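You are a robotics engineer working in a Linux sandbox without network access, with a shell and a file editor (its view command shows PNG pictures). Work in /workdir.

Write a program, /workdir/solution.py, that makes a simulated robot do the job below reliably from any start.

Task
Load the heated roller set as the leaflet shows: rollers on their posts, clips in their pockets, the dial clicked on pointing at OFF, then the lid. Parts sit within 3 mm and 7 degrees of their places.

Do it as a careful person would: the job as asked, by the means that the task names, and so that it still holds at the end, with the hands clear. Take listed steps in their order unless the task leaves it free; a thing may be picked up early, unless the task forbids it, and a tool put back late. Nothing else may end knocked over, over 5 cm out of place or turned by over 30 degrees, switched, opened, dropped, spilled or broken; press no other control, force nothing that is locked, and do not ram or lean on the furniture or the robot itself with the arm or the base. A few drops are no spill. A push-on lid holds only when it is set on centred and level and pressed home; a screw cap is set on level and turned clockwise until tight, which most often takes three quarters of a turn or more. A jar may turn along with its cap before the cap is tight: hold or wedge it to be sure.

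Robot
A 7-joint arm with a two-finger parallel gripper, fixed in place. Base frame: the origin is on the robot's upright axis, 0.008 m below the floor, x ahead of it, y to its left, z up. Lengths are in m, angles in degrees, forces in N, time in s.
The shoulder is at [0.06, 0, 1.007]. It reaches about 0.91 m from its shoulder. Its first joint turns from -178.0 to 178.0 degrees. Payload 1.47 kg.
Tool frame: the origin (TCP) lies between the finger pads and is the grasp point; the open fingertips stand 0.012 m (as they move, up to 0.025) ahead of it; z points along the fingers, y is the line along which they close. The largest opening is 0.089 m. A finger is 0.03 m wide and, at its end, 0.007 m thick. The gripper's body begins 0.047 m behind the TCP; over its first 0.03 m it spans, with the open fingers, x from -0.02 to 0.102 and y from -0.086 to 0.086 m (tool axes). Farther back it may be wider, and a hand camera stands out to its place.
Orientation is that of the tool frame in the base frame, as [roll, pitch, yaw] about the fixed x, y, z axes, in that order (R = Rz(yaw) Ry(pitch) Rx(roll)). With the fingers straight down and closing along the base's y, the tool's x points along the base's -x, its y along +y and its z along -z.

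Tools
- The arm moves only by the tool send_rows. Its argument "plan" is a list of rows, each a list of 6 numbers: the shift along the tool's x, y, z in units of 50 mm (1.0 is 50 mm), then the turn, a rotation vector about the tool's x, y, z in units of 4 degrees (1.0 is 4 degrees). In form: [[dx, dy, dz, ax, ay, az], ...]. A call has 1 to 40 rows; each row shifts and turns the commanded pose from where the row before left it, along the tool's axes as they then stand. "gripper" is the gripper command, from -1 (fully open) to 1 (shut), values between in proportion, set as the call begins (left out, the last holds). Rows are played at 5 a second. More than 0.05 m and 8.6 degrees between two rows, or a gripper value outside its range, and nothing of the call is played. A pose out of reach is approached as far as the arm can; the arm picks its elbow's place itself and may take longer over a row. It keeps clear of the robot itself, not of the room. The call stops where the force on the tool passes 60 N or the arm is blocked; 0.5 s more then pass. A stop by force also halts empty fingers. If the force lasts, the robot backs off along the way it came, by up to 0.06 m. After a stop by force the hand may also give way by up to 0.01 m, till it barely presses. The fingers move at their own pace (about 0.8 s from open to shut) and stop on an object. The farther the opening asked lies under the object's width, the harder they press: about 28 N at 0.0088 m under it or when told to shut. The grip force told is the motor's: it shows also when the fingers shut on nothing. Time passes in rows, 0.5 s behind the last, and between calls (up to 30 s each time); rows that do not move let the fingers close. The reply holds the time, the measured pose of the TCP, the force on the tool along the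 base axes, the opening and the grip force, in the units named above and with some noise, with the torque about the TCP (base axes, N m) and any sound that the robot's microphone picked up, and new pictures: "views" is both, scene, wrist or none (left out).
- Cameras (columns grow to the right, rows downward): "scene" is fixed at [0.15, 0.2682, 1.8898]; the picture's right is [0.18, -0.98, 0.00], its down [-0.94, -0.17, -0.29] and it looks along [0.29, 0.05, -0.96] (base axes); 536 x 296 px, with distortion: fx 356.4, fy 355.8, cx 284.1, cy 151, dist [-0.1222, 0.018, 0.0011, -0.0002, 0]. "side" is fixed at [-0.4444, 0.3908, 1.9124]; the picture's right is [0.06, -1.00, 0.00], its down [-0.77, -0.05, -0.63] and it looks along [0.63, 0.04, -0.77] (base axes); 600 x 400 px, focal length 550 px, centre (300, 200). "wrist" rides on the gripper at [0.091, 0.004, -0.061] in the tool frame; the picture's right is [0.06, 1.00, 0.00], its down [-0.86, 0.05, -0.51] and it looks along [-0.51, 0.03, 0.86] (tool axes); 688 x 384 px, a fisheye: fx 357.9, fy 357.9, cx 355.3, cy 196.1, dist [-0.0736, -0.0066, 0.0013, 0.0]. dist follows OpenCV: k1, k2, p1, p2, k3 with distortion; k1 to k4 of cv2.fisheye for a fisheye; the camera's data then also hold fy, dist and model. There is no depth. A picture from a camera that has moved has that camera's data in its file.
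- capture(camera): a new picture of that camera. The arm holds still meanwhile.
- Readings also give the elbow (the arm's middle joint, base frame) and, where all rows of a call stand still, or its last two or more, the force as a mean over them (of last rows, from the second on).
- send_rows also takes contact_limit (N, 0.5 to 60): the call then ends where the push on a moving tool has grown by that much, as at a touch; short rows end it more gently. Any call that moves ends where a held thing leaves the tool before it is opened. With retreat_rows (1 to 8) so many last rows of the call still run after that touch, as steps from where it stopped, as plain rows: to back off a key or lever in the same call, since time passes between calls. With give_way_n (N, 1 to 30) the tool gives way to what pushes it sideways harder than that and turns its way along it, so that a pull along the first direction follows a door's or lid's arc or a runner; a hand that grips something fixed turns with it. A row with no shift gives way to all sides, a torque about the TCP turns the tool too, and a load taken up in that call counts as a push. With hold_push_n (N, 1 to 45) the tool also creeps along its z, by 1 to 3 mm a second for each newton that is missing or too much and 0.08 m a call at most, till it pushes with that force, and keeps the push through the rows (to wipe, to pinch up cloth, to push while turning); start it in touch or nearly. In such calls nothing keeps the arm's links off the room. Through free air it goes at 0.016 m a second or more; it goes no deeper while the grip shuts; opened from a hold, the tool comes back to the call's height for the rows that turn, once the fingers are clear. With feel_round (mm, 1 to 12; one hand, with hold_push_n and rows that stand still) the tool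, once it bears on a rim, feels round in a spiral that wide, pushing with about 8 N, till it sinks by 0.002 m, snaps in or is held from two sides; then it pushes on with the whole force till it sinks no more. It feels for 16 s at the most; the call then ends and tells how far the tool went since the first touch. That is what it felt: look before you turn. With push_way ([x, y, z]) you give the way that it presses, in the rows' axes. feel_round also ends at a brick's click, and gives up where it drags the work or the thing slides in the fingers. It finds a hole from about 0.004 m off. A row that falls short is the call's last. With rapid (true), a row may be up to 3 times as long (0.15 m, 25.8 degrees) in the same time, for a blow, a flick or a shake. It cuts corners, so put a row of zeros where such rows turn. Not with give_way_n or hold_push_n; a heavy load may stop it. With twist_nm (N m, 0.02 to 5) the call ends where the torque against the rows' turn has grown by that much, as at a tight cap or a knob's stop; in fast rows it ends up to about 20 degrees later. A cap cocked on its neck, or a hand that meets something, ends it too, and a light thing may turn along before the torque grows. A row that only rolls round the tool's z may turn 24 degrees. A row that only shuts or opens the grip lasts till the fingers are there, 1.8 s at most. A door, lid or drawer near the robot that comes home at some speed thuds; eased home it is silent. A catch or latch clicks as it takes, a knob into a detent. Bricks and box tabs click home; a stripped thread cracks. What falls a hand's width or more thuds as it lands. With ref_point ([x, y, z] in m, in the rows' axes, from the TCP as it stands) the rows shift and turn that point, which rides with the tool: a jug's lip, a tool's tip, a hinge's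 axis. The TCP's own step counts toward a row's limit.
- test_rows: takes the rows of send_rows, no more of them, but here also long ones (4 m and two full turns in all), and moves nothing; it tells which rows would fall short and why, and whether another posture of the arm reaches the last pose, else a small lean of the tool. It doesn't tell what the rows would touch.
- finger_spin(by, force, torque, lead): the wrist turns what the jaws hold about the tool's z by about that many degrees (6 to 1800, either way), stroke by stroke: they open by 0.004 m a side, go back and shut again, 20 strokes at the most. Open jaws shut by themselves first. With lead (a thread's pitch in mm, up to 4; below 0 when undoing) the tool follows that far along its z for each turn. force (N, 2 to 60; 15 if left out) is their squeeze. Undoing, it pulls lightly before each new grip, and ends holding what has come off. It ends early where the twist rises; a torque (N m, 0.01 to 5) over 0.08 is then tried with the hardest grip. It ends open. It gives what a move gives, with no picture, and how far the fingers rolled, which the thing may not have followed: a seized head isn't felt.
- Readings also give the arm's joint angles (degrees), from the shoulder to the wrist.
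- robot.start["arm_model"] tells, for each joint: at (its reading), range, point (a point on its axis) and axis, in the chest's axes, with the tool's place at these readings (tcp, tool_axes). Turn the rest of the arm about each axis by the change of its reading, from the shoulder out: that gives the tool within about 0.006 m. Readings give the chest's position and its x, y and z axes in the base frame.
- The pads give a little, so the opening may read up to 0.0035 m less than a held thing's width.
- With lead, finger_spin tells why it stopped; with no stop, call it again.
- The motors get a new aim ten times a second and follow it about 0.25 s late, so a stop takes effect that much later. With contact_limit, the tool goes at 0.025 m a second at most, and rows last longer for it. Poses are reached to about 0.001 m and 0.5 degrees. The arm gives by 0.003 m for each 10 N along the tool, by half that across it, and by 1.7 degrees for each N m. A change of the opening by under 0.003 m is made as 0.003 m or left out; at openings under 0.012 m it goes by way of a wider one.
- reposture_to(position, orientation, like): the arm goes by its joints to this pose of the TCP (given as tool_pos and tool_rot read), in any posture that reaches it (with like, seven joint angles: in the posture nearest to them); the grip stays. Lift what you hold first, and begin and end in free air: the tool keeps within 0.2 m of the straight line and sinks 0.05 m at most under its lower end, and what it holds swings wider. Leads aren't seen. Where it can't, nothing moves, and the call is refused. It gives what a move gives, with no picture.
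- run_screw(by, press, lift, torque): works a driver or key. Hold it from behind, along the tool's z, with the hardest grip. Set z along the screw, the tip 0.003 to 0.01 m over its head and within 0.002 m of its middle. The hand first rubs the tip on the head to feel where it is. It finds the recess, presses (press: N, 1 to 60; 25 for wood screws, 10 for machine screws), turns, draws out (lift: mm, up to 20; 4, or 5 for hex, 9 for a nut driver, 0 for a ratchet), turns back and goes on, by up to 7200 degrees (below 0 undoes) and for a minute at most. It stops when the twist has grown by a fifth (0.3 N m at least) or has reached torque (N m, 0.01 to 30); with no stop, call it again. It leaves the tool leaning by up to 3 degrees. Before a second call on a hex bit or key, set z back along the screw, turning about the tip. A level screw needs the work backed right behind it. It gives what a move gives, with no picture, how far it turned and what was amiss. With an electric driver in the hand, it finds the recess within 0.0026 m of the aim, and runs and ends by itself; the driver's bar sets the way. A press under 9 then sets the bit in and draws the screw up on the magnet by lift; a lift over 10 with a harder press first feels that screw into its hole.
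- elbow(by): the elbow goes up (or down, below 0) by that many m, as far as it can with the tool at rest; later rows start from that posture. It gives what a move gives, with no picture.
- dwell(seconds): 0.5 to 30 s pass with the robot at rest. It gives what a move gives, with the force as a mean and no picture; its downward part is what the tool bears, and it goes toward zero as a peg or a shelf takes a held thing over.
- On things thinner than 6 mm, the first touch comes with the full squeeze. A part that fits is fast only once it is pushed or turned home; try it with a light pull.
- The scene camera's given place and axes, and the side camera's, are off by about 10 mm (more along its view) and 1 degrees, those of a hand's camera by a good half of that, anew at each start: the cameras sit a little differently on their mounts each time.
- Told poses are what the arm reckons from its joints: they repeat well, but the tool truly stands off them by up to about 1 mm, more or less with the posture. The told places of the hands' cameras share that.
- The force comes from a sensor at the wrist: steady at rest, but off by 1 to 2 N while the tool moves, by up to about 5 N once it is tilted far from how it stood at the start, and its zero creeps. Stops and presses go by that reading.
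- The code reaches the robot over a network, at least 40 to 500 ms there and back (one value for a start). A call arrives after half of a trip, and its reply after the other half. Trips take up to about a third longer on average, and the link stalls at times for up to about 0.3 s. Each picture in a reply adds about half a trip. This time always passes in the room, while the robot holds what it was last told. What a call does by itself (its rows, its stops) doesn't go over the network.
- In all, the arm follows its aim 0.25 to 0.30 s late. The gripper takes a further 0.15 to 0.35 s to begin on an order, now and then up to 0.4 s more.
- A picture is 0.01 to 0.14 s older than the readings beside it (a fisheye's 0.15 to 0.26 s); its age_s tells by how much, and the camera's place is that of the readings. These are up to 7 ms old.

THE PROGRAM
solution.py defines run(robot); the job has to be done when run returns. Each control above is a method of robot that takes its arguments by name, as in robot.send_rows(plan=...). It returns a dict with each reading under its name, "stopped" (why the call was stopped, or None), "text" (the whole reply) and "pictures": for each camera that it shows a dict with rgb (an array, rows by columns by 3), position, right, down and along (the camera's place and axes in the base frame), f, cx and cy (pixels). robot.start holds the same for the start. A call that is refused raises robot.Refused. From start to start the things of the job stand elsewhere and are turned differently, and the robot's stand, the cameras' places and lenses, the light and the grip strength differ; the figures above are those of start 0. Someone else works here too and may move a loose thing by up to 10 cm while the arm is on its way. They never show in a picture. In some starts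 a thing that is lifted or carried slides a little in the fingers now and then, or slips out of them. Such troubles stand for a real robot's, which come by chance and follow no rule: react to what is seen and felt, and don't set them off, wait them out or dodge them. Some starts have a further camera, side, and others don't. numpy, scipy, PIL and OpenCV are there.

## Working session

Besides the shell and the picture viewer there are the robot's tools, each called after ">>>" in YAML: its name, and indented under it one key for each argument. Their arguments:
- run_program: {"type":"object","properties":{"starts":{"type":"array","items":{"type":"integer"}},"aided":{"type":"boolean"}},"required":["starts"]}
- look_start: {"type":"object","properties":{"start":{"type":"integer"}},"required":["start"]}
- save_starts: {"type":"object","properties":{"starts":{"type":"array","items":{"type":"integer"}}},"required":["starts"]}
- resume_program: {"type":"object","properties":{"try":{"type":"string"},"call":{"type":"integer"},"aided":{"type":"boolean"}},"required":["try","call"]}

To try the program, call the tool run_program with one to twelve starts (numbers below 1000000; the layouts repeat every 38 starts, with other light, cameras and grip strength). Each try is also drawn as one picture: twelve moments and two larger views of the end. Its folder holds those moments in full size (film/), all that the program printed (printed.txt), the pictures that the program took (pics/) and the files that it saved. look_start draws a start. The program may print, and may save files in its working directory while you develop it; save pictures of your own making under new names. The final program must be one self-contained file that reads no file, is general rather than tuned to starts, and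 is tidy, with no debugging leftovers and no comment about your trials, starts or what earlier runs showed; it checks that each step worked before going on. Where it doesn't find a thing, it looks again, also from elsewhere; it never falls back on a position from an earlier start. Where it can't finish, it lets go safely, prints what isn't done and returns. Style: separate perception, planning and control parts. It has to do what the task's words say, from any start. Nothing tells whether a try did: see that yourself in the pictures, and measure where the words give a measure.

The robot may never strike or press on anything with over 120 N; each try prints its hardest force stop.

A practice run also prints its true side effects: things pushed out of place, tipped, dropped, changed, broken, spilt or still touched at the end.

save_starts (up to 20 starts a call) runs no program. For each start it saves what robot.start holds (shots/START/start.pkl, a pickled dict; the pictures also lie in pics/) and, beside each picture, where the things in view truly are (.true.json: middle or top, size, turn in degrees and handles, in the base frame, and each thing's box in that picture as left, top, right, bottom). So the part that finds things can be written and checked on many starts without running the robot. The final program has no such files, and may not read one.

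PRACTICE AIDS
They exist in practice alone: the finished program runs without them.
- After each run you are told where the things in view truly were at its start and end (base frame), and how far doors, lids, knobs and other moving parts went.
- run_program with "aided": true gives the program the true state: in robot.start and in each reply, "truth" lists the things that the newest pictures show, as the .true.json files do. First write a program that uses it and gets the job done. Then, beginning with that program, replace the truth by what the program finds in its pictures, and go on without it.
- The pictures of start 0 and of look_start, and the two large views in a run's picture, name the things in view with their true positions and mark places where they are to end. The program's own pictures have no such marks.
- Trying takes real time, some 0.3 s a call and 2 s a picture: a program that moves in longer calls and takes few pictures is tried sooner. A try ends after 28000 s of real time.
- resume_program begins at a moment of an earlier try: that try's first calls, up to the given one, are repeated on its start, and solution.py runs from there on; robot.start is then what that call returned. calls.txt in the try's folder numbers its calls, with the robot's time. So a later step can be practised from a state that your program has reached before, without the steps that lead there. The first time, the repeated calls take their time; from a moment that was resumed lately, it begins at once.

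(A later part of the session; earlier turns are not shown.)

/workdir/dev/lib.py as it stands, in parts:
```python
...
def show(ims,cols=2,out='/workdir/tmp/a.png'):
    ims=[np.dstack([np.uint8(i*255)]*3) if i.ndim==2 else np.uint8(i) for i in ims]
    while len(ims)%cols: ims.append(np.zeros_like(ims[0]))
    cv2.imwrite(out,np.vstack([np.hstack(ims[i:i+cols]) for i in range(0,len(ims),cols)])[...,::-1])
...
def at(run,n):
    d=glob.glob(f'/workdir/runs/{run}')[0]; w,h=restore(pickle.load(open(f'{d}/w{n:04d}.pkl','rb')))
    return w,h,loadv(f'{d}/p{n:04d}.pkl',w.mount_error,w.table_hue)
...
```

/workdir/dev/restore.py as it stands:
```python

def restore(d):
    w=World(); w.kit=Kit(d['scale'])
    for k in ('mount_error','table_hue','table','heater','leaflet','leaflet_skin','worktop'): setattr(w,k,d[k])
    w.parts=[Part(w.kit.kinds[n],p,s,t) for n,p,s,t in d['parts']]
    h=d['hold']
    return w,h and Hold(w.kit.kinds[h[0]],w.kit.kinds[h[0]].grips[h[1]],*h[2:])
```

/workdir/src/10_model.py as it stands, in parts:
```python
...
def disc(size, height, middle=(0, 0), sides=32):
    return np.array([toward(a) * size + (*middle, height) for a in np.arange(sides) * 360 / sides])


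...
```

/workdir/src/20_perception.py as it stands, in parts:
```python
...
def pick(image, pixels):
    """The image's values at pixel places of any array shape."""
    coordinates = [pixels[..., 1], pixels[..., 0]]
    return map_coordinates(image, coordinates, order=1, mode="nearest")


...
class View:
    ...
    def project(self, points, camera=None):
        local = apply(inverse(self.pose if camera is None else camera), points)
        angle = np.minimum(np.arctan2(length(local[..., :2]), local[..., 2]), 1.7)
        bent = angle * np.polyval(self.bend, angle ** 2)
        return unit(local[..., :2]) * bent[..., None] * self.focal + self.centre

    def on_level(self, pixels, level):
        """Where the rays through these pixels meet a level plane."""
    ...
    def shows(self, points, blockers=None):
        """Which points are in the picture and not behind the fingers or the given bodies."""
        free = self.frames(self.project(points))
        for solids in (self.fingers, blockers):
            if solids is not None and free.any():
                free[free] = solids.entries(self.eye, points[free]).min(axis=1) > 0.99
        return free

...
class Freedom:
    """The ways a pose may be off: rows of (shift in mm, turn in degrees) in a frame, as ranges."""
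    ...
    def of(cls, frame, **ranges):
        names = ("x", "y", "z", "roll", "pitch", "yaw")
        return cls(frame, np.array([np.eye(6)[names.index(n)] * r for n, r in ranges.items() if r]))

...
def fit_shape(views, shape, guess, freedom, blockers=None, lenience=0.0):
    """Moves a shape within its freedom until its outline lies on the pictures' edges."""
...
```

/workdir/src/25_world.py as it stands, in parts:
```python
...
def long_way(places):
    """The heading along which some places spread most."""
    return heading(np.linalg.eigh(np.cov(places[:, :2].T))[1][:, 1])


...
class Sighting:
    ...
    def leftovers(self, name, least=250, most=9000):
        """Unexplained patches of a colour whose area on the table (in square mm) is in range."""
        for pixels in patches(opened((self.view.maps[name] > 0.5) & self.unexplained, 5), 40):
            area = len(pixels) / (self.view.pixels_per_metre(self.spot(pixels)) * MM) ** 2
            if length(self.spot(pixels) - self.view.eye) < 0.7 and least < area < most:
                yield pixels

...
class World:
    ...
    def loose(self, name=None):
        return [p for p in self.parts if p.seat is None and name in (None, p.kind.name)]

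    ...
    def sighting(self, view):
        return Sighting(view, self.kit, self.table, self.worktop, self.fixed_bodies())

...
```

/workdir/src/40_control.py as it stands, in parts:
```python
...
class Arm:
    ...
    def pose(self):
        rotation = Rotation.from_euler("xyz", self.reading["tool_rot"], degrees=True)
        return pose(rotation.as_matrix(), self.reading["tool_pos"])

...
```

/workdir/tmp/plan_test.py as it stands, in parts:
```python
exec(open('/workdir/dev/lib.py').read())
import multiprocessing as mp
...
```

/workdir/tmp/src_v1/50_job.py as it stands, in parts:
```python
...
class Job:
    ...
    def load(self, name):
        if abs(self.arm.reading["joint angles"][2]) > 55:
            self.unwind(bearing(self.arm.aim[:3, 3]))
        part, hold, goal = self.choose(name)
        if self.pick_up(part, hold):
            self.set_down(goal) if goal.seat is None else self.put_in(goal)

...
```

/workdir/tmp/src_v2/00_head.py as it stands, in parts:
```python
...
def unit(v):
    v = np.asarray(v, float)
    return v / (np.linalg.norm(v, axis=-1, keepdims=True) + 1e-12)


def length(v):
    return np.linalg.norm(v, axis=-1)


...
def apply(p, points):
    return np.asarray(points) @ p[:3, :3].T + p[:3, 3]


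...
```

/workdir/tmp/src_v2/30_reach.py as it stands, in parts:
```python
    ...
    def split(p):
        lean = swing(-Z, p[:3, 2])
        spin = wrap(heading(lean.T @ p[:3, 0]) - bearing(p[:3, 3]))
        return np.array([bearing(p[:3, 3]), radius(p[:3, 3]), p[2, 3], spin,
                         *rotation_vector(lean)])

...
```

View /workdir/tmp/a.png

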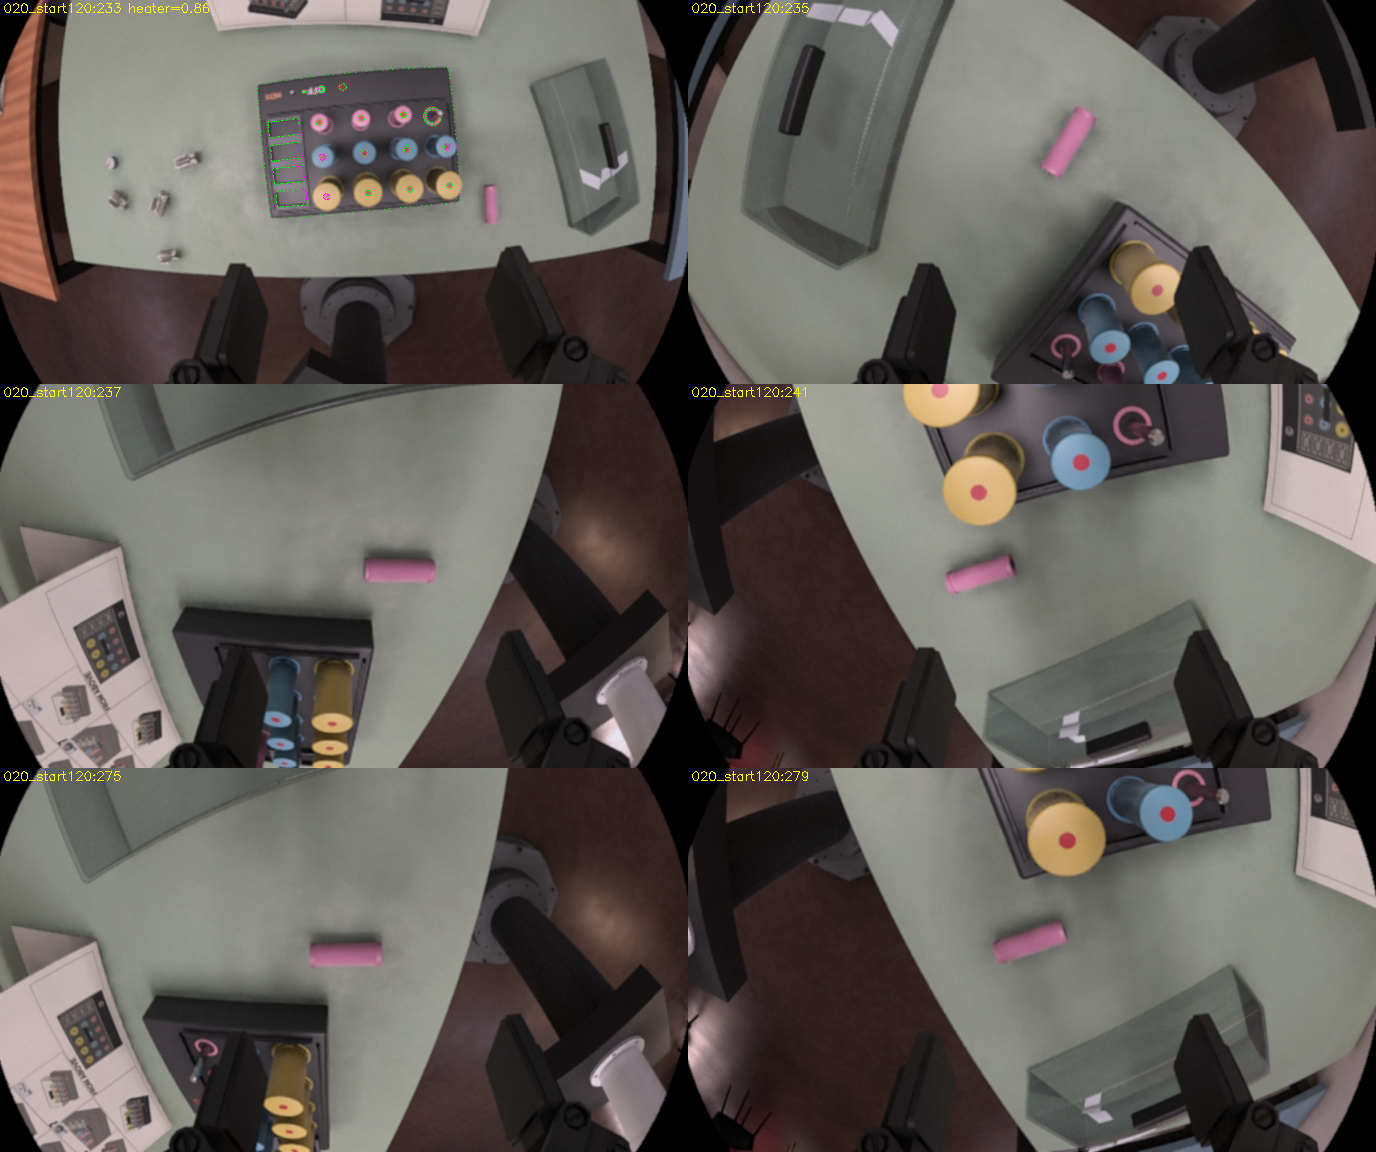

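```bash
cd /workdir && python - <<'E'
exec(open('dev/lib.py').read())
for f in sorted(glob.glob('runs/020_start120/w0*.pkl')):
    n=int(f[-8:-4])
    if n<230 or n>420: continue
    w,h,v=at('020_start120',n)
    t=pickle.load(open(f.replace('/w0','/p0'),'rb'))[0]['time']
    s=w.sighting(v)
    for px in s.leftovers('pink',200,6000):
        P=v.on_level(px,w.table+0.011)
        print(n,t,P.mean(0),round(long_way(P)%180),len(px))
E
```

```text
233 431.8 [0.582 0.123 0.751] 40 439
235 438.0 [0.581 0.124 0.751] 40 1656
237 441.9 [0.581 0.124 0.751] 39 1591
239 446.2 [0.581 0.123 0.751] 39 1188
241 450.5 [0.582 0.124 0.751] 41 1556
244 458.7 [0.581 0.123 0.751] 40 539
246 463.3 [0.581 0.124 0.751] 40 1006
248 467.2 [0.581 0.124 0.751] 40 972
250 471.5 [0.58  0.124 0.751] 43 610
252 475.8 [0.573 0.118 0.751] 42 539
256 489.4 [0.581 0.124 0.751] 43 725
260 497.9 [0.579 0.123 0.751] 39 444
263 505.8 [0.586 0.124 0.751] 37 241
267 511.6 [0.584 0.125 0.751] 37 371
269 515.2 [0.581 0.122 0.751] 40 445
271 517.8 [0.582 0.123 0.751] 40 531
273 523.1 [0.581 0.124 0.751] 40 1674
275 527.0 [0.582 0.124 0.751] 40 1627
277 531.3 [0.581 0.124 0.751] 39 1541
279 535.6 [0.581 0.124 0.751] 41 1714
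282 543.0 [0.583 0.124 0.751] 39 463
284 545.8 [0.583 0.123 0.751] 41 336
292 560.7 [0.582 0.123 0.751] 40 543
294 564.7 [0.582 0.121 0.751] 42 334
296 567.2 [0.58  0.122 0.751] 41 367
301 578.9 [0.582 0.124 0.751] 41 432
305 587.8 [0.581 0.123 0.751] 41 835
309 596.4 [0.578 0.12  0.751] 44 514
312 605.3 [0.582 0.123 0.751] 41 441
316 614.3 [0.581 0.124 0.751] 43 707
320 622.9 [0.579 0.123 0.751] 39 440
322 633.0 [0.581 0.124 0.751] 40 997
324 636.9 [0.581 0.124 0.751] 40 964
326 641.2 [0.581 0.124 0.751] 43 619
328 645.5 [0.574 0.119 0.751] 43 552
331 657.4 [0.581 0.124 0.751] 40 1643
333 661.3 [0.581 0.124 0.751] 40 1690
335 665.6 [0.581 0.124 0.751] 39 1525
337 669.9 [0.58  0.124 0.751] 41 1621
342 685.3 [0.585 0.128 0.751] 40 3661
365 755.6 [0.433 0.24  0.751] 33 2195
385 817.9 [0.435 0.237 0.751] 34 2144
388 826.5 [0.634 0.147 0.751] 64 3125
393 834.0 [0.63  0.137 0.751] 61 1727
396 852.6 [0.608 0.126 0.751] 17 3293
399 857.7 [0.609 0.126 0.751] 18 3275
405 868.1 [0.465 0.205 0.751] 25 211
```

```bash
cd /workdir && sed -n 1,300p src/20_perception.py
```

```text
# ======================================================================================
# Perception
# ======================================================================================

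# For each paint: the colour map that shows it, and whether it is lighter (1) or darker (-1)
# than other things of the same hue.
PAINTS = {"yellow": ("yellow", 0), "blue": ("blue", 0), "pink": ("pink", 0), "red": ("red", 0),
          "white": ("neutral", 1), "grey": ("neutral", 0), "black": ("neutral", -1),
          "paper": ("neutral", 0), "tinted": ("any", -1), "reddish": ("reddish", 0)}
GLOW = 12.0


def tones(rgb):
    """Lightness, redness and yellowness as logarithms, so that light and cast only add."""
    r, g, b = np.moveaxis(np.log(rgb + GLOW), -1, 0)
    return (r + g + b) / 3, r - g, (r + g) / 2 - b


def smooth(image, sigma):
    return cv2.GaussianBlur(image, (0, 0), sigma)


def pick(image, pixels):
    """The image's values at pixel places of any array shape."""
    coordinates = [pixels[..., 1], pixels[..., 0]]
    return map_coordinates(image, coordinates, order=1, mode="nearest")


def camera_pose(picture):
    axes = np.array([picture["right"], picture["down"], picture["along"]]).T
    return pose(Rotation.from_matrix(axes).as_matrix(), picture["position"])


class View:
    """One picture of the hand's fisheye camera."""

    def __init__(self, picture, tool, gap, mount_error, table_hue):
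        self.rgb = np.asarray(picture["rgb"], np.float32)
        self.size = np.array(self.rgb.shape[1::-1])
        self.focal = np.array([picture["f"], picture.get("fy", picture["f"])])
        self.centre = np.array([picture["cx"], picture["cy"]])
        self.bend = np.append(np.asarray(picture["dist"], float)[3::-1], 1.0)
        self.told, self.tool = camera_pose(picture), tool
        self.pose = self.told @ mount_error
        self.finger_pieces = [apply(tool, piece) for piece in hand_pieces(gap)[:5]]
        self.fingers = Solids.around(self.finger_pieces).grown(MM)
        r, g, b = np.moveaxis(smooth(self.rgb, 0.6), -1, 0)
        self.channels = [(r + g + b) / 3, 1.6 * (r - g), 0.9 * ((r + g) / 2 - b)]
        self.set_table_hue(table_hue)

    @property
    def eye(self):
        return self.pose[:3, 3]

    def project(self, points, camera=None):
        local = apply(inverse(self.pose if camera is None else camera), points)
        angle = np.minimum(np.arctan2(length(local[..., :2]), local[..., 2]), 1.7)
        bent = angle * np.polyval(self.bend, angle ** 2)
        return unit(local[..., :2]) * bent[..., None] * self.focal + self.centre

    def on_level(self, pixels, level):
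        """Where the rays through these pixels meet a level plane."""
        flat = (np.asarray(pixels) - self.centre) / self.focal
        angles = np.linspace(0, 1.5, 300)
        angle = np.interp(length(flat), angles * np.polyval(self.bend, angles ** 2), angles)
        local = np.concatenate([unit(flat) * np.sin(angle)[..., None], np.cos(angle)[..., None]], -1)
        rays = local @ self.pose[:3, :3].T
        return self.eye + rays * ((level - self.eye[2]) / np.minimum(rays[..., 2:], -0.02))

    def colours(self, pixels):
        return np.stack([pick(channel, pixels) for channel in self.channels], axis=-1)

    def pixels_per_metre(self, points):
        return self.focal[0] / length(points - self.eye)

    def frames(self, pixels, margin=3):
        return (((pixels > margin) & (pixels < self.size - 1 - margin)).all(axis=-1)
                & (length((pixels - self.centre) / self.focal) < 0.93))

    def shows(self, points, blockers=None):
        """Which points are in the picture and not behind the fingers or the given bodies."""
        free = self.frames(self.project(points))
        for solids in (self.fingers, blockers):
            if solids is not None and free.any():
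                free[free] = solids.entries(self.eye, points[free]).min(axis=1) > 0.99
        return free

    def set_table_hue(self, hue):
        """Makes the colour maps. Colours count relative to the table, which undoes the cast."""
        soft = smooth(self.rgb, 0.9)
        (light, red, yellow), burnt = tones(soft), ramp(soft[..., 0], 243, 250)
        hues = np.stack([red, yellow], axis=-1)[::4, ::4][((light > 4.4) & (burnt == 0))[::4, ::4]]
        if hue is None:
            greener = hues[hues[:, 0] <= np.quantile(hues[:, 0], 0.4)] if len(hues) else [(0, 0)]
            hue = np.median(greener, axis=0)
        for _ in range(3):
            alike = hues[length(hues - hue) < 0.035]
            hue = np.median(alike, axis=0) if len(alike) > 1200 else hue
        self.table_hue = hue
        red, yellow = red - hue[0], yellow - hue[1]
        table = (1 - ramp(np.hypot(red, 0.6 * yellow), 0.028, 0.052)) * (1 - burnt)
        weights = cv2.resize(table * (light > 4.2), None, fx=0.25, fy=0.25) + 1e-6
        small = cv2.resize(light, None, fx=0.25, fy=0.25)
        usual = (small * weights).sum() / weights.sum()
        level = (smooth(small * weights, 5) + 0.01 * usual) / (smooth(weights, 5) + 0.01)
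        light = light - cv2.resize(level, tuple(self.size))
        table *= 1 - ramp(light, 0.18, 0.3)
        neutral = (1 - table) * (1 - ramp(np.hypot(red - 0.05, 0.7 * yellow), 0.13, 0.19))
        lit = ramp(light, -1.5, -1.1)
        self.redness = red
        self.maps = {
            "table": table * ramp(light, -0.9, -0.6),
            "neutral": neutral,
            "pale": neutral * ramp(light, -0.5, -0.3),
            "dark": neutral * ramp(-light, 0.0, 0.2),
            "reddish": ramp(red - cv2.blur(red, (15, 15)), 0.02, 0.12),
            "any": np.ones_like(light),
            "yellow": ramp(yellow - 0.8 * np.abs(red - 0.08), 0.12, 0.26) * lit,
            "blue": ramp(-0.6 * red - 0.8 * yellow, 0.11, 0.2) * ramp(-red, 0, 0.05) * lit,
            "pink": ramp(red - 0.6 * np.abs(yellow - 0.03), 0.15, 0.23) * lit,
            "red": ramp(red + 0.7 * yellow, 0.42, 0.85) * ramp(red - 0.5 * yellow, 0.05, 0.25),
        }

    def silhouette(self, corner_sets, place=np.eye(4), grow=0):
        """The pixels that convex pieces cover, widened (or narrowed, below 0) by some pixels."""
        mask = np.zeros(self.size[::-1], np.uint8)
        for corners in corner_sets:
            local = apply(inverse(self.pose) @ place, corners)
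            ahead, behind = local[local[:, 2] >= 0.01], local[local[:, 2] < 0.01]
            if len(ahead):
                cuts = [a + (b - a) * (a[2] - 0.01) / (a[2] - b[2]) for a in ahead for b in behind]
                local = np.vstack([ahead, *cuts])
                rim = cv2.convexHull((local[:, :2] / local[:, 2:]).astype(np.float32))[:, 0]
                rim = unit(np.insert(rim, 2, 1, axis=1))
                rim = np.linspace(rim, np.roll(rim, -1, axis=0), 12, axis=1).reshape(-1, 3)
                cv2.fillPoly(mask, [self.project(rim, np.eye(4)).round().astype(np.int32)], 1)
        return (cv2.dilate if grow > 0 else cv2.erode)(mask, round_kernel(2 * abs(grow) + 1)) > 0


class Probes:
    """Short search lines across a shape's expected outline, and the edges found on them."""

    STEP = 0.5

    def __init__(self, views, shape, place, blockers, most=500):
        chosen = []
        for view in views:
            index = shape.outline(apply(inverse(place), view.eye))
            index = index[view.shows(apply(place, shape.points[index]), blockers)]
            chosen.append(index[np.linspace(0, len(index) - 1, min(most, len(index))).astype(int)])
        index = np.concatenate(chosen)
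        self.views, self.owners = views, np.repeat(range(len(views)), list(map(len, chosen)))
        self.paints, self.is_mark = shape.paints[index], shape.is_mark[index]
        self.own_points = shape.points[index]
        self.points = apply(place, self.own_points)
        self.pixels, along, out = (self.by_view(View.project, apply(place, self.own_points + 1e-4 * d))
                                   for d in (0, shape.tangents[index], shape.outward[index]))
        self.normals = unit((along - self.pixels)[:, ::-1] * (1, -1))
        self.normals *= np.sign((self.normals * (out - self.pixels)).sum(axis=1))[:, None]

    def by_view(self, function, values, rows=True):
        """Applies a function of a view to those of the lines' values that belong to that view."""
        return np.concatenate([function(view, values[(self.owners == number) & rows])
                               for number, view in enumerate(self.views)])

    def shifts(self, motion):
        """How many pixels each outline point moves along its line under a motion."""
        moved = self.by_view(View.project, apply(motion, self.points))
        return ((moved - self.pixels) * self.normals).sum(axis=1)

    def scan(self, reach, lenience=0.0):
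        """Rates each place within `reach` pixels for being the edge of the right paint.
        `lenience` is what an edge of the wrong colour still counts."""
        half = int(np.ceil(reach / self.STEP)) + 4
        self.offsets = np.arange(-half, half + 1) * self.STEP
        lines = self.pixels[:, None] + self.normals[:, None] * self.offsets[:, None]
        values = np.moveaxis(self.by_view(View.colours, lines), -1, 0)
        slopes = gaussian_filter1d(values, 1.4, axis=2, order=1) / self.STEP
        self.slope = np.linalg.norm(slopes, axis=0)
        self.rating = ramp(self.slope / (values[0] + 30), 0.008, 0.03)
        self.rating *= (self.slope / (maximum_filter1d(self.slope, 7, axis=1) + 1e-6)) ** 2
        for paint in set(self.paints):
            rows, (name, lighter) = self.paints == paint, PAINTS[paint]
            match = self.by_view(lambda view, pixels: pick(view.maps[name], pixels), lines, rows)
            inside, outside = np.roll(match, 3, axis=1), np.roll(match, -5, axis=1)
            by_light = 0.35 + 0.35 * np.sign(-lighter * slopes[0][rows])
            fitting = ramp(inside, 0, 0.7) * np.maximum(1 - outside, by_light)
            self.rating[rows] *= lenience + (1 - lenience) * fitting
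        self.rating[:, :3] = self.rating[:, -5:] = 0

    def edges(self):
        """Each line's best nearby edge: its offset in pixels and its rating."""
        left, right = np.roll(self.slope, 1, axis=1), np.roll(self.slope, -1, axis=1)
        peaks = self.rating * ((self.slope >= left) & (self.slope > right))
        best = (peaks / (1 + (self.offsets / 2.5) ** 2)).argmax(axis=1)
        at = np.arange(len(best)), best
        curve = np.minimum(left[at] - 2 * self.slope[at] + right[at], -1e-6)
        finer = np.clip((left[at] - right[at]) / (2 * curve), -0.5, 0.5)
        return self.offsets[best] + finer * self.STEP, peaks[at]


@dataclass
class Freedom:
    """The ways a pose may be off: rows of (shift in mm, turn in degrees) in a frame, as ranges."""
    frame: np.ndarray
    ways: np.ndarray

    @classmethod
    def of(cls, frame, **ranges):
        names = ("x", "y", "z", "roll", "pitch", "yaw")
        return cls(frame, np.array([np.eye(6)[names.index(n)] * r for n, r in ranges.items() if r]))

    def motion(self, shares):
        return self.frame @ small_motion(shares @ self.ways) @ inverse(self.frame)


@dataclass
class Fit:
    """A pose, and the share of the outline that the pictures bear out."""
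    pose: np.ndarray
    support: float = 0.0
    probes: Probes = None


def fit_shape(views, shape, guess, freedom, blockers=None, lenience=0.0):
    """Moves a shape within its freedom until its outline lies on the pictures' edges."""
    count = len(freedom.ways)
    shares = np.zeros(count)

    def probe(most):
        motion = freedom.motion(shares)
        probes = Probes(views, shape, motion @ guess, blockers, most)
        rates = [probes.shifts(freedom.motion(shares + 0.01 * e) @ inverse(motion)) / 0.01
                 for e in np.eye(count)]
        return probes, np.array(rates).T

    extent = np.ones(count)
    for _ in range(4):
        probes, rates = probe(130)
        if len(rates) < 12:
            return Fit(guess)
        travel = np.sqrt((rates ** 2).mean(axis=0)) * extent
        stride = 1.0
        while np.prod(2 * np.floor(travel / stride) + 1) > 4000:
            stride *= 1.15
        steps = np.floor(travel / stride).astype(int)
        axes = [np.arange(-n, n + 1) / max(n, 1) * e for n, e in zip(steps, extent)]
        trials = np.stack(np.meshgrid(*axes), axis=-1).reshape(-1, count)
        moves = trials @ rates.T
        probes.scan(min(np.abs(moves).max(), 70) + 2, lenience)
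        width = 2 * int(stride) + 1
        rating = gaussian_filter1d(maximum_filter1d(probes.rating, width, axis=1), stride, axis=1)
        columns = np.rint((moves - probes.offsets[0]) / Probes.STEP).astype(int)
        scores = rating[np.arange(len(rates)), np.clip(columns, 0, rating.shape[1] - 1)].mean(axis=1)
        shares += trials[np.argmax(scores - 0.01 * ((shares + trials) ** 2).sum(axis=1))]
        if stride < 1.4:
            break
        extent = np.minimum(extent, 1.5 * extent / np.maximum(steps, 1))
    for _ in range(3):
        probes, rates = probe(500)
        if len(rates) < 12:
            return Fit(guess)
        probes.scan(3, lenience)
        offsets, ratings = probes.edges()
        change = np.zeros(count)
        for spread in (2.0, 1.0, 0.7, 0.7):
            weights = ratings / (1 + ((offsets - rates @ change) / spread) ** 2)
            change = np.linalg.solve(rates.T @ (rates * weights[:, None]) + 6.0 * np.eye(count),
                                     rates.T @ (weights * offsets) - 6.0 * shares)
        shares += change
    near = 0.7 + 0.25 * MM * probes.by_view(View.pixels_per_metre, probes.points)
    hits = ramp(ratings, 0.05, 0.3) * (1 - ramp(np.abs(offsets - rates @ change), near, 2 * near))
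    return Fit(freedom.motion(shares) @ guess, hits.mean(), probes)


class Grid:
    """A square of level cells around a point."""

    CELL = 0.004

    def __init__(self, middle, half):
        self.corner = middle[:2] - half
        steps = np.arange(0, 2 * half, self.CELL)
        self.places = self.corner + np.stack(np.meshgrid(steps, steps), axis=-1)

    def cells(self, points):
        return (points[..., :2] - self.corner) / self.CELL

    def lay(self, view, image, level):
        """A map over a picture, laid on the grid at a height (0 outside the picture)."""
        pixels = view.project(np.insert(self.places, 2, level, axis=-1))
        return pick(smooth(image.astype(np.float32), 1.2), pixels) * view.frames(pixels)

    def sweep(self, layers, yaws=range(0, 360, 4), allowed=True):
        """The level pose at which patterns of samples, each on its own map, sum highest."""
        margin = int(max(length(samples).max() for _, samples in layers) / self.CELL) + 2
        planes = [np.pad(plane.astype(np.float32), margin) / len(samples) for plane, samples in layers]
        size, best = len(self.places), (-np.inf, None)
        for yaw in yaws:
            total = np.full((size, size), np.where(allowed, 0, -1000), np.float32)
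```

```bash
cd /workdir && python - <<'E'
exec(open('dev/lib.py').read())
ims=[]
for n in (235,241,342):
    w,h,v=at('020_start120',n); ims+=[v.rgb,v.maps['pink']]
show(ims)
E
grep -v '^   ' runs/020_start120/log.txt | awk '/#337 /{f=1} f' | grep -v -E 'seated|send|heater #|picture' | cut -c1-150 | head -30
```

```text
 locate small [0.58 0.12 0.75] [ 0.  1. -0.] 1.02
 step s0337 cpu=47 small
  #339 t=677.6 repo0  p=[0.4766, 0.143, 1.1202] r=[179.9, -21.1, 18.9] F=[1.3, -0.3, 0.4] gap=0.0888 g=0.1 q=[18, -24, 0, 122, 0, 60, 0]  
 choose small 9.97 [0.58 0.12 0.75] True
 pick #342 s=0.88 d=[-1.11 -0.17  0.64] e=[0.06 0.   0.1 ]
 step s0345 cpu=48 small
 held #348 s=0.81 d=[-0.67 -0.26 -0.91] e=[ 0.   -0.16 -0.  ]
 slid #348 s=0.82 d=[-1.49 -0.12 -0.38] e=[-0.  -0.5 -0. ]
 mouth [ 0.16 -0.26 -0.13] [2.2 0.5 0.5] (0, 0)
 felt [-0.24 -0.49 41.84] -16.0, 57.3, 36.6, 72.0, 29.5, 74.0, -114.2] elbow: [0.328, -0.0439, 1.13] joints allow a turn about the tool's z of: [300.0
 down 41.83 [2.41 0.73 5.17]
 held #356 s=0.83 d=[0.14 0.05 0.3 ] e=[-0.   -0.03  0.  ]
 slid #356 s=0.84 d=[-0.12  0.11  0.48] e=[ 0.   -0.14 -0.  ]
 mouth [0.29 0.28 0.09] [ 2.7  1.5 -0.1] (0, 0)
 felt [ 1.01 -0.44 41.96] , 37.3, 71.8, 28.9, 73.7, -113.8] elbow: [0.3279, -0.045, 1.128] joints allow a turn about the tool's z of: [300.0, -90.0] t
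 down 41.99 [2.3  0.92 5.13]
Setback: the small part did not go into its seat
 step s0361 cpu=48 small
 step s0365 cpu=48 small
 held #368 s=0.81 d=[-0.04  0.14 -0.37] e=[-0.   -0.06  0.  ]
 slid #368 s=0.81 d=[ 0.17  0.1  -0.54] e=[ 0. -0. -0.]
 mouth [ 0.   -0.38  0.1 ] [2.  1.5 0.2] (0, 0)
 felt [ 0.02 -0.31 41.91]  37.3, 71.5, 28.8, 74.1, -113.7] elbow: [0.329, -0.045, 1.1271] joints allow a turn about the tool's z of: [300.0, -90.0] th
 down 41.89 [2.01 1.25 4.95]
 held #376 s=0.75 d=[ 0.14  0.07 -0.07] e=[-0.   -0.08  0.  ]
 slid #376 s=0.75 d=[ 0.18  0.07 -0.1 ] e=[ 0.   -0.07 -0.  ]
 mouth [-0.4  -0.58 -0.02] [ 2.3  1.6 -0.2] (0, 0)
 felt [-0.15 -0.47 41.75] 7.0, 57.9, 38.2, 72.2, 28.5, 73.5, -113.8] elbow: [0.3278, -0.048, 1.1281] joints allow a turn about the tool's z of: [300.0
 down 41.67 [2.25 1.27 4.93]
Setback: the small part did not go into its seat
```

View /workdir/tmp/a.png

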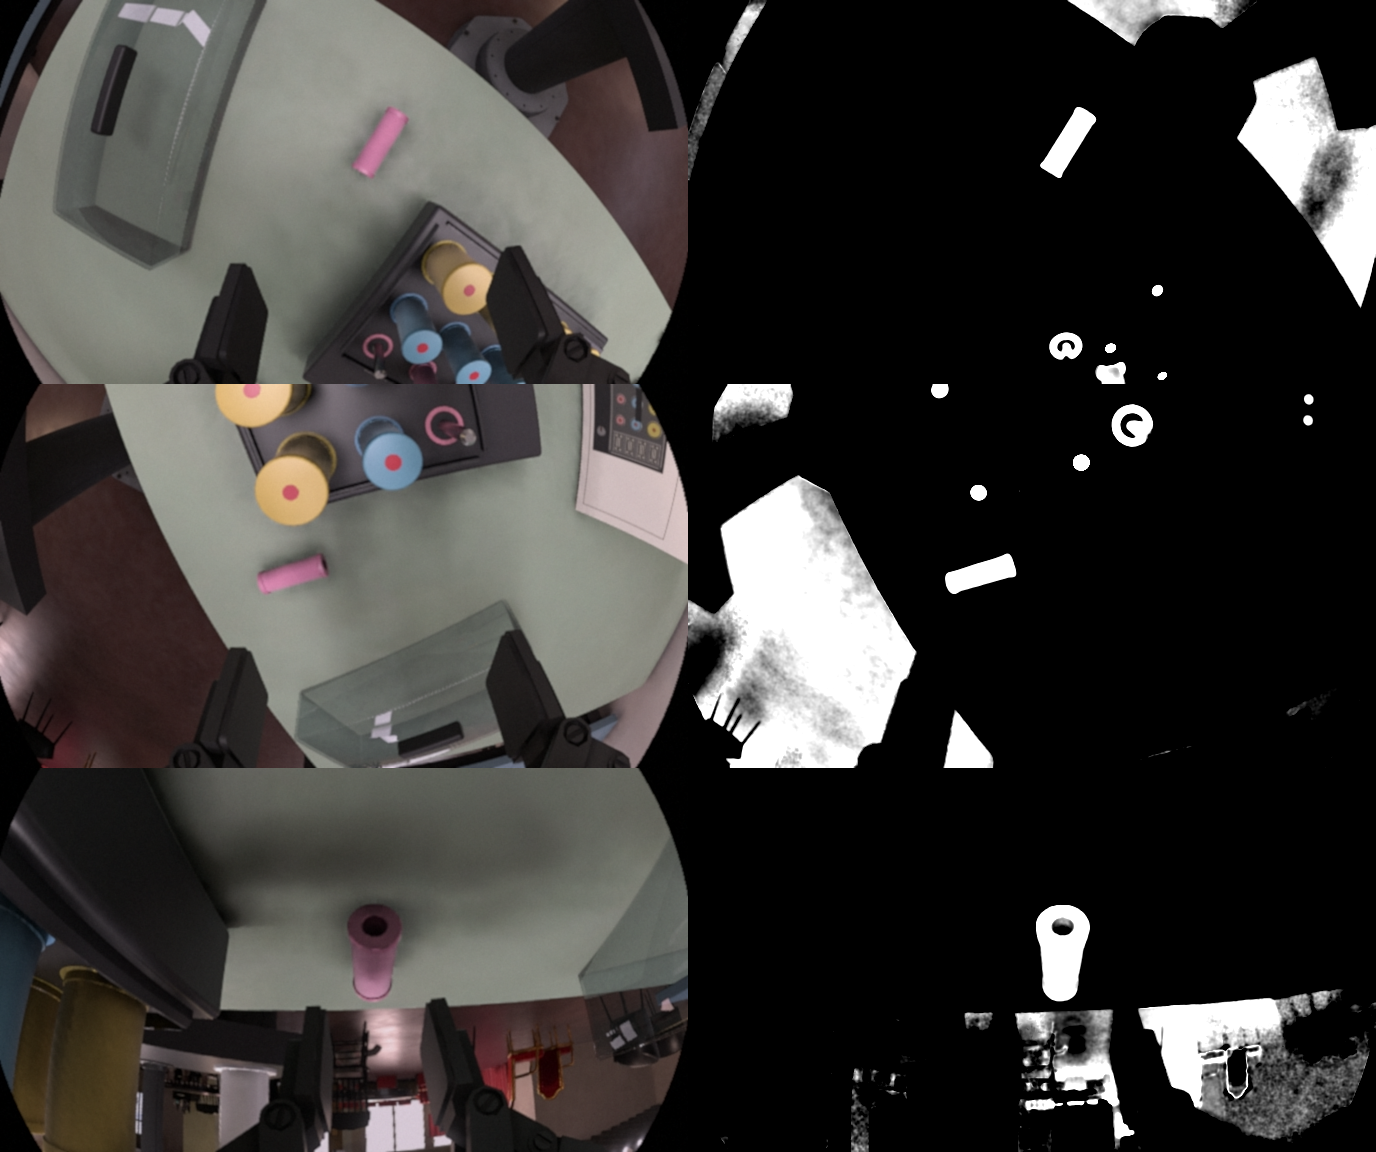

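```bash
cd /workdir && cat > tmp/faces.py <<'E'
exec(open('dev/lib.py').read())
cases=[]
for d in sorted(glob.glob('runs/01[2-9]_*')+glob.glob('runs/02*')):
    ws=sorted(glob.glob(d+'/w0*.pkl')); seen=[]
    Ds=[pickle.load(open(f,'rb')) for f in ws]
    for i,(f,D) in enumerate(zip(ws,Ds)):
        for name,P,sf,seat in D['parts']:
            if name in('clip','lid') or P[2,2]>.9: continue
            if any(n==name and length(q-P[:3,3])<.025 for n,q in seen): continue
            seen.append((name,P[:3,3]))
            cases.append((d[5:],name,P,[int(g[-8:-4]) for g in ws[max(0,i-4):i+1]]))
print(len(cases))
rows=[];out=[]
for run,name,P,ns in cases:
    tiles=[]
    for n in ns:
        try: w,h,v=at(run,n)
        except Exception as e: continue
        k=w.kit.kinds[name]
        f=fit_shape([v],k.shape,P,Freedom.of(pose(position=apply(P,k.middle)),x=1,y=1))
        if f.support<.6: continue
        for end in (1,-1):
            c=apply(P,Z*k.height*(end>0)); fs=end*unit(v.eye-c)@P[:3,2]
            if fs>.1 and v.shows(c[None])[0]:
                g=np.linspace(-1.2,1.2,64)*k.girth; G=np.stack([*np.meshgrid(g,g),np.full((64,64),k.height*(end>0))],-1)
                px=v.project(apply(P,G)); im=np.stack([pick(v.rgb[...,c],px) for c in range(3)],-1).astype(np.uint8).copy()
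                im=np.pad(im,((12,0),(0,2),(0,0)))
                cv2.putText(im,f'{len(out)} {end:+d} {fs:.1f}',(0,9),0,.33,(255,255,255)); tiles.append(im)
    out.append((run,name,P,ns)); rows+=tiles
    print(len(out)-1,run,name,P[2,2].round(2),ns[-1],len(tiles))
pickle.dump(out,open('tmp/faces.pkl','wb'))
show(rows,18)
E
python tmp/faces.py
```

```text
17
0 012_start39 dial 0.0 497 5
1 012_start39 dial 0.0 628 1
2 012_start39 dial 0.0 657 1
3 012_start40 dial 0.81 475 1
4 012_start51 medium 0.0 133 0
5 020_start120 small -1.0 207 3
6 020_start120 small -0.0 342 2
7 020_start120 small -1.0 396 2
8 020_start123 large 0.0 80 2
9 020_start123 medium -0.0 80 4
10 020_start123 large 0.0 107 1
11 020_start123 large -0.0 150 5
12 020_start123 medium -0.0 178 1
13 020_start123 large 0.0 185 4
14 020_start123 large -0.0 199 2
15 020_start51 dial -1.0 345 5
16 020_start51 dial -1.0 359 1
```

View /workdir/tmp/a.png

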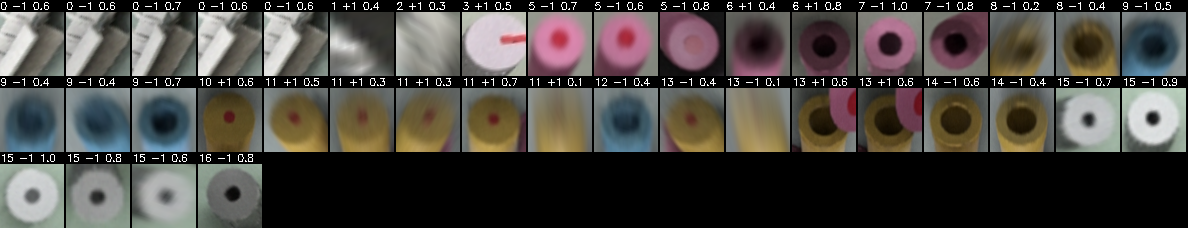

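```bash
cd /workdir && cat > tmp/faces2.py <<'E'
exec(open('dev/lib.py').read())
def ratio(v,k,P,end):
    centre,ring=(apply(P,disc(s*k.girth,k.height*(end>0),sides=16)) for s in (.1,.78))
    fs=end*unit(v.eye-centre[0])@P[:3,2]
    if fs<.15 or v.shows(ring).mean()<.8: return None
    a,b=(np.median(pick(v.rgb[...,0],v.project(p))) for p in (centre,ring))
    return round(float(fs),1),round(float(a/b),2)
for i,(run,name,P,ns) in enumerate(pickle.load(open('tmp/faces.pkl','rb'))):
    if i<3: continue
    o=[]
    for n in ns:
        w,h,v=at(run,n); k=w.kit.kinds[name]
        if fit_shape([v],k.shape,P,Freedom.of(pose(position=apply(P,k.middle)),x=1,y=1)).support<.6: continue
        o+=[(e,*r) for e in (1,-1) if (r:=ratio(v,k,P,e))]
    print(i,name,o)
import collections
R=collections.defaultdict(list)
for f in sorted(glob.glob('runs/0[12][08]_*/f*_pick.pkl')):
    if '/010' in f: continue
    P,g,s,*_=pickle.load(open(f,'rb'))
    if P[2,2]<.9 or s<.6: continue
    run=f.split('/')[1]; n=int(f.split('/f')[1][:4]); w,h,v=at(run,n)
    p=min(w.loose(),key=lambda p:length(p.pose[:3,3]-g[:3,3]))
    if p.kind.is_round and (r:=ratio(v,p.kind,P,1)): R[p.kind.name].append(r[1])
for k,v in R.items(): print(k,len(v),np.quantile(v,[0,.02,.5,1]))
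E
python tmp/faces2.py
```

```text
3 dial [(1, 0.5, 0.99)]
4 medium []
5 small [(-1, 0.7, 0.9), (-1, 0.6, 0.89), (-1, 0.7, 1.02)]
6 small [(1, 0.4, 0.21), (1, 0.8, 0.28)]
7 small [(-1, 1.0, 0.19), (-1, 0.8, 0.14)]
8 large [(-1, 0.2, 0.84), (-1, 0.4, 0.53)]
9 medium [(-1, 0.5, 0.31), (-1, 0.4, 0.56), (-1, 0.4, 0.62), (-1, 0.7, 0.24)]
10 large [(1, 0.6, 0.9)]
11 large [(1, 0.5, 0.88), (1, 0.3, 0.9), (1, 0.3, 0.89), (1, 0.7, 0.86)]
12 medium [(-1, 0.4, 0.53)]
13 large [(-1, 0.4, 0.87), (1, 0.6, 0.37), (1, 0.6, 0.36)]
14 large [(-1, 0.6, 0.47), (-1, 0.4, 0.36)]
15 dial [(-1, 0.7, 0.19), (-1, 0.9, 0.14), (-1, 1.0, 0.46), (-1, 0.8, 0.27), (-1, 0.6, 0.51)]
16 dial [(-1, 0.8, 0.16)]
large 72 [0.7   0.724 0.91  1.06 ]
medium 67 [1.37  1.403 1.65  2.21 ]
small 68 [0.09 0.12 0.87 1.01]
dial 14 [0.95  0.953 1.005 1.08 ]
```

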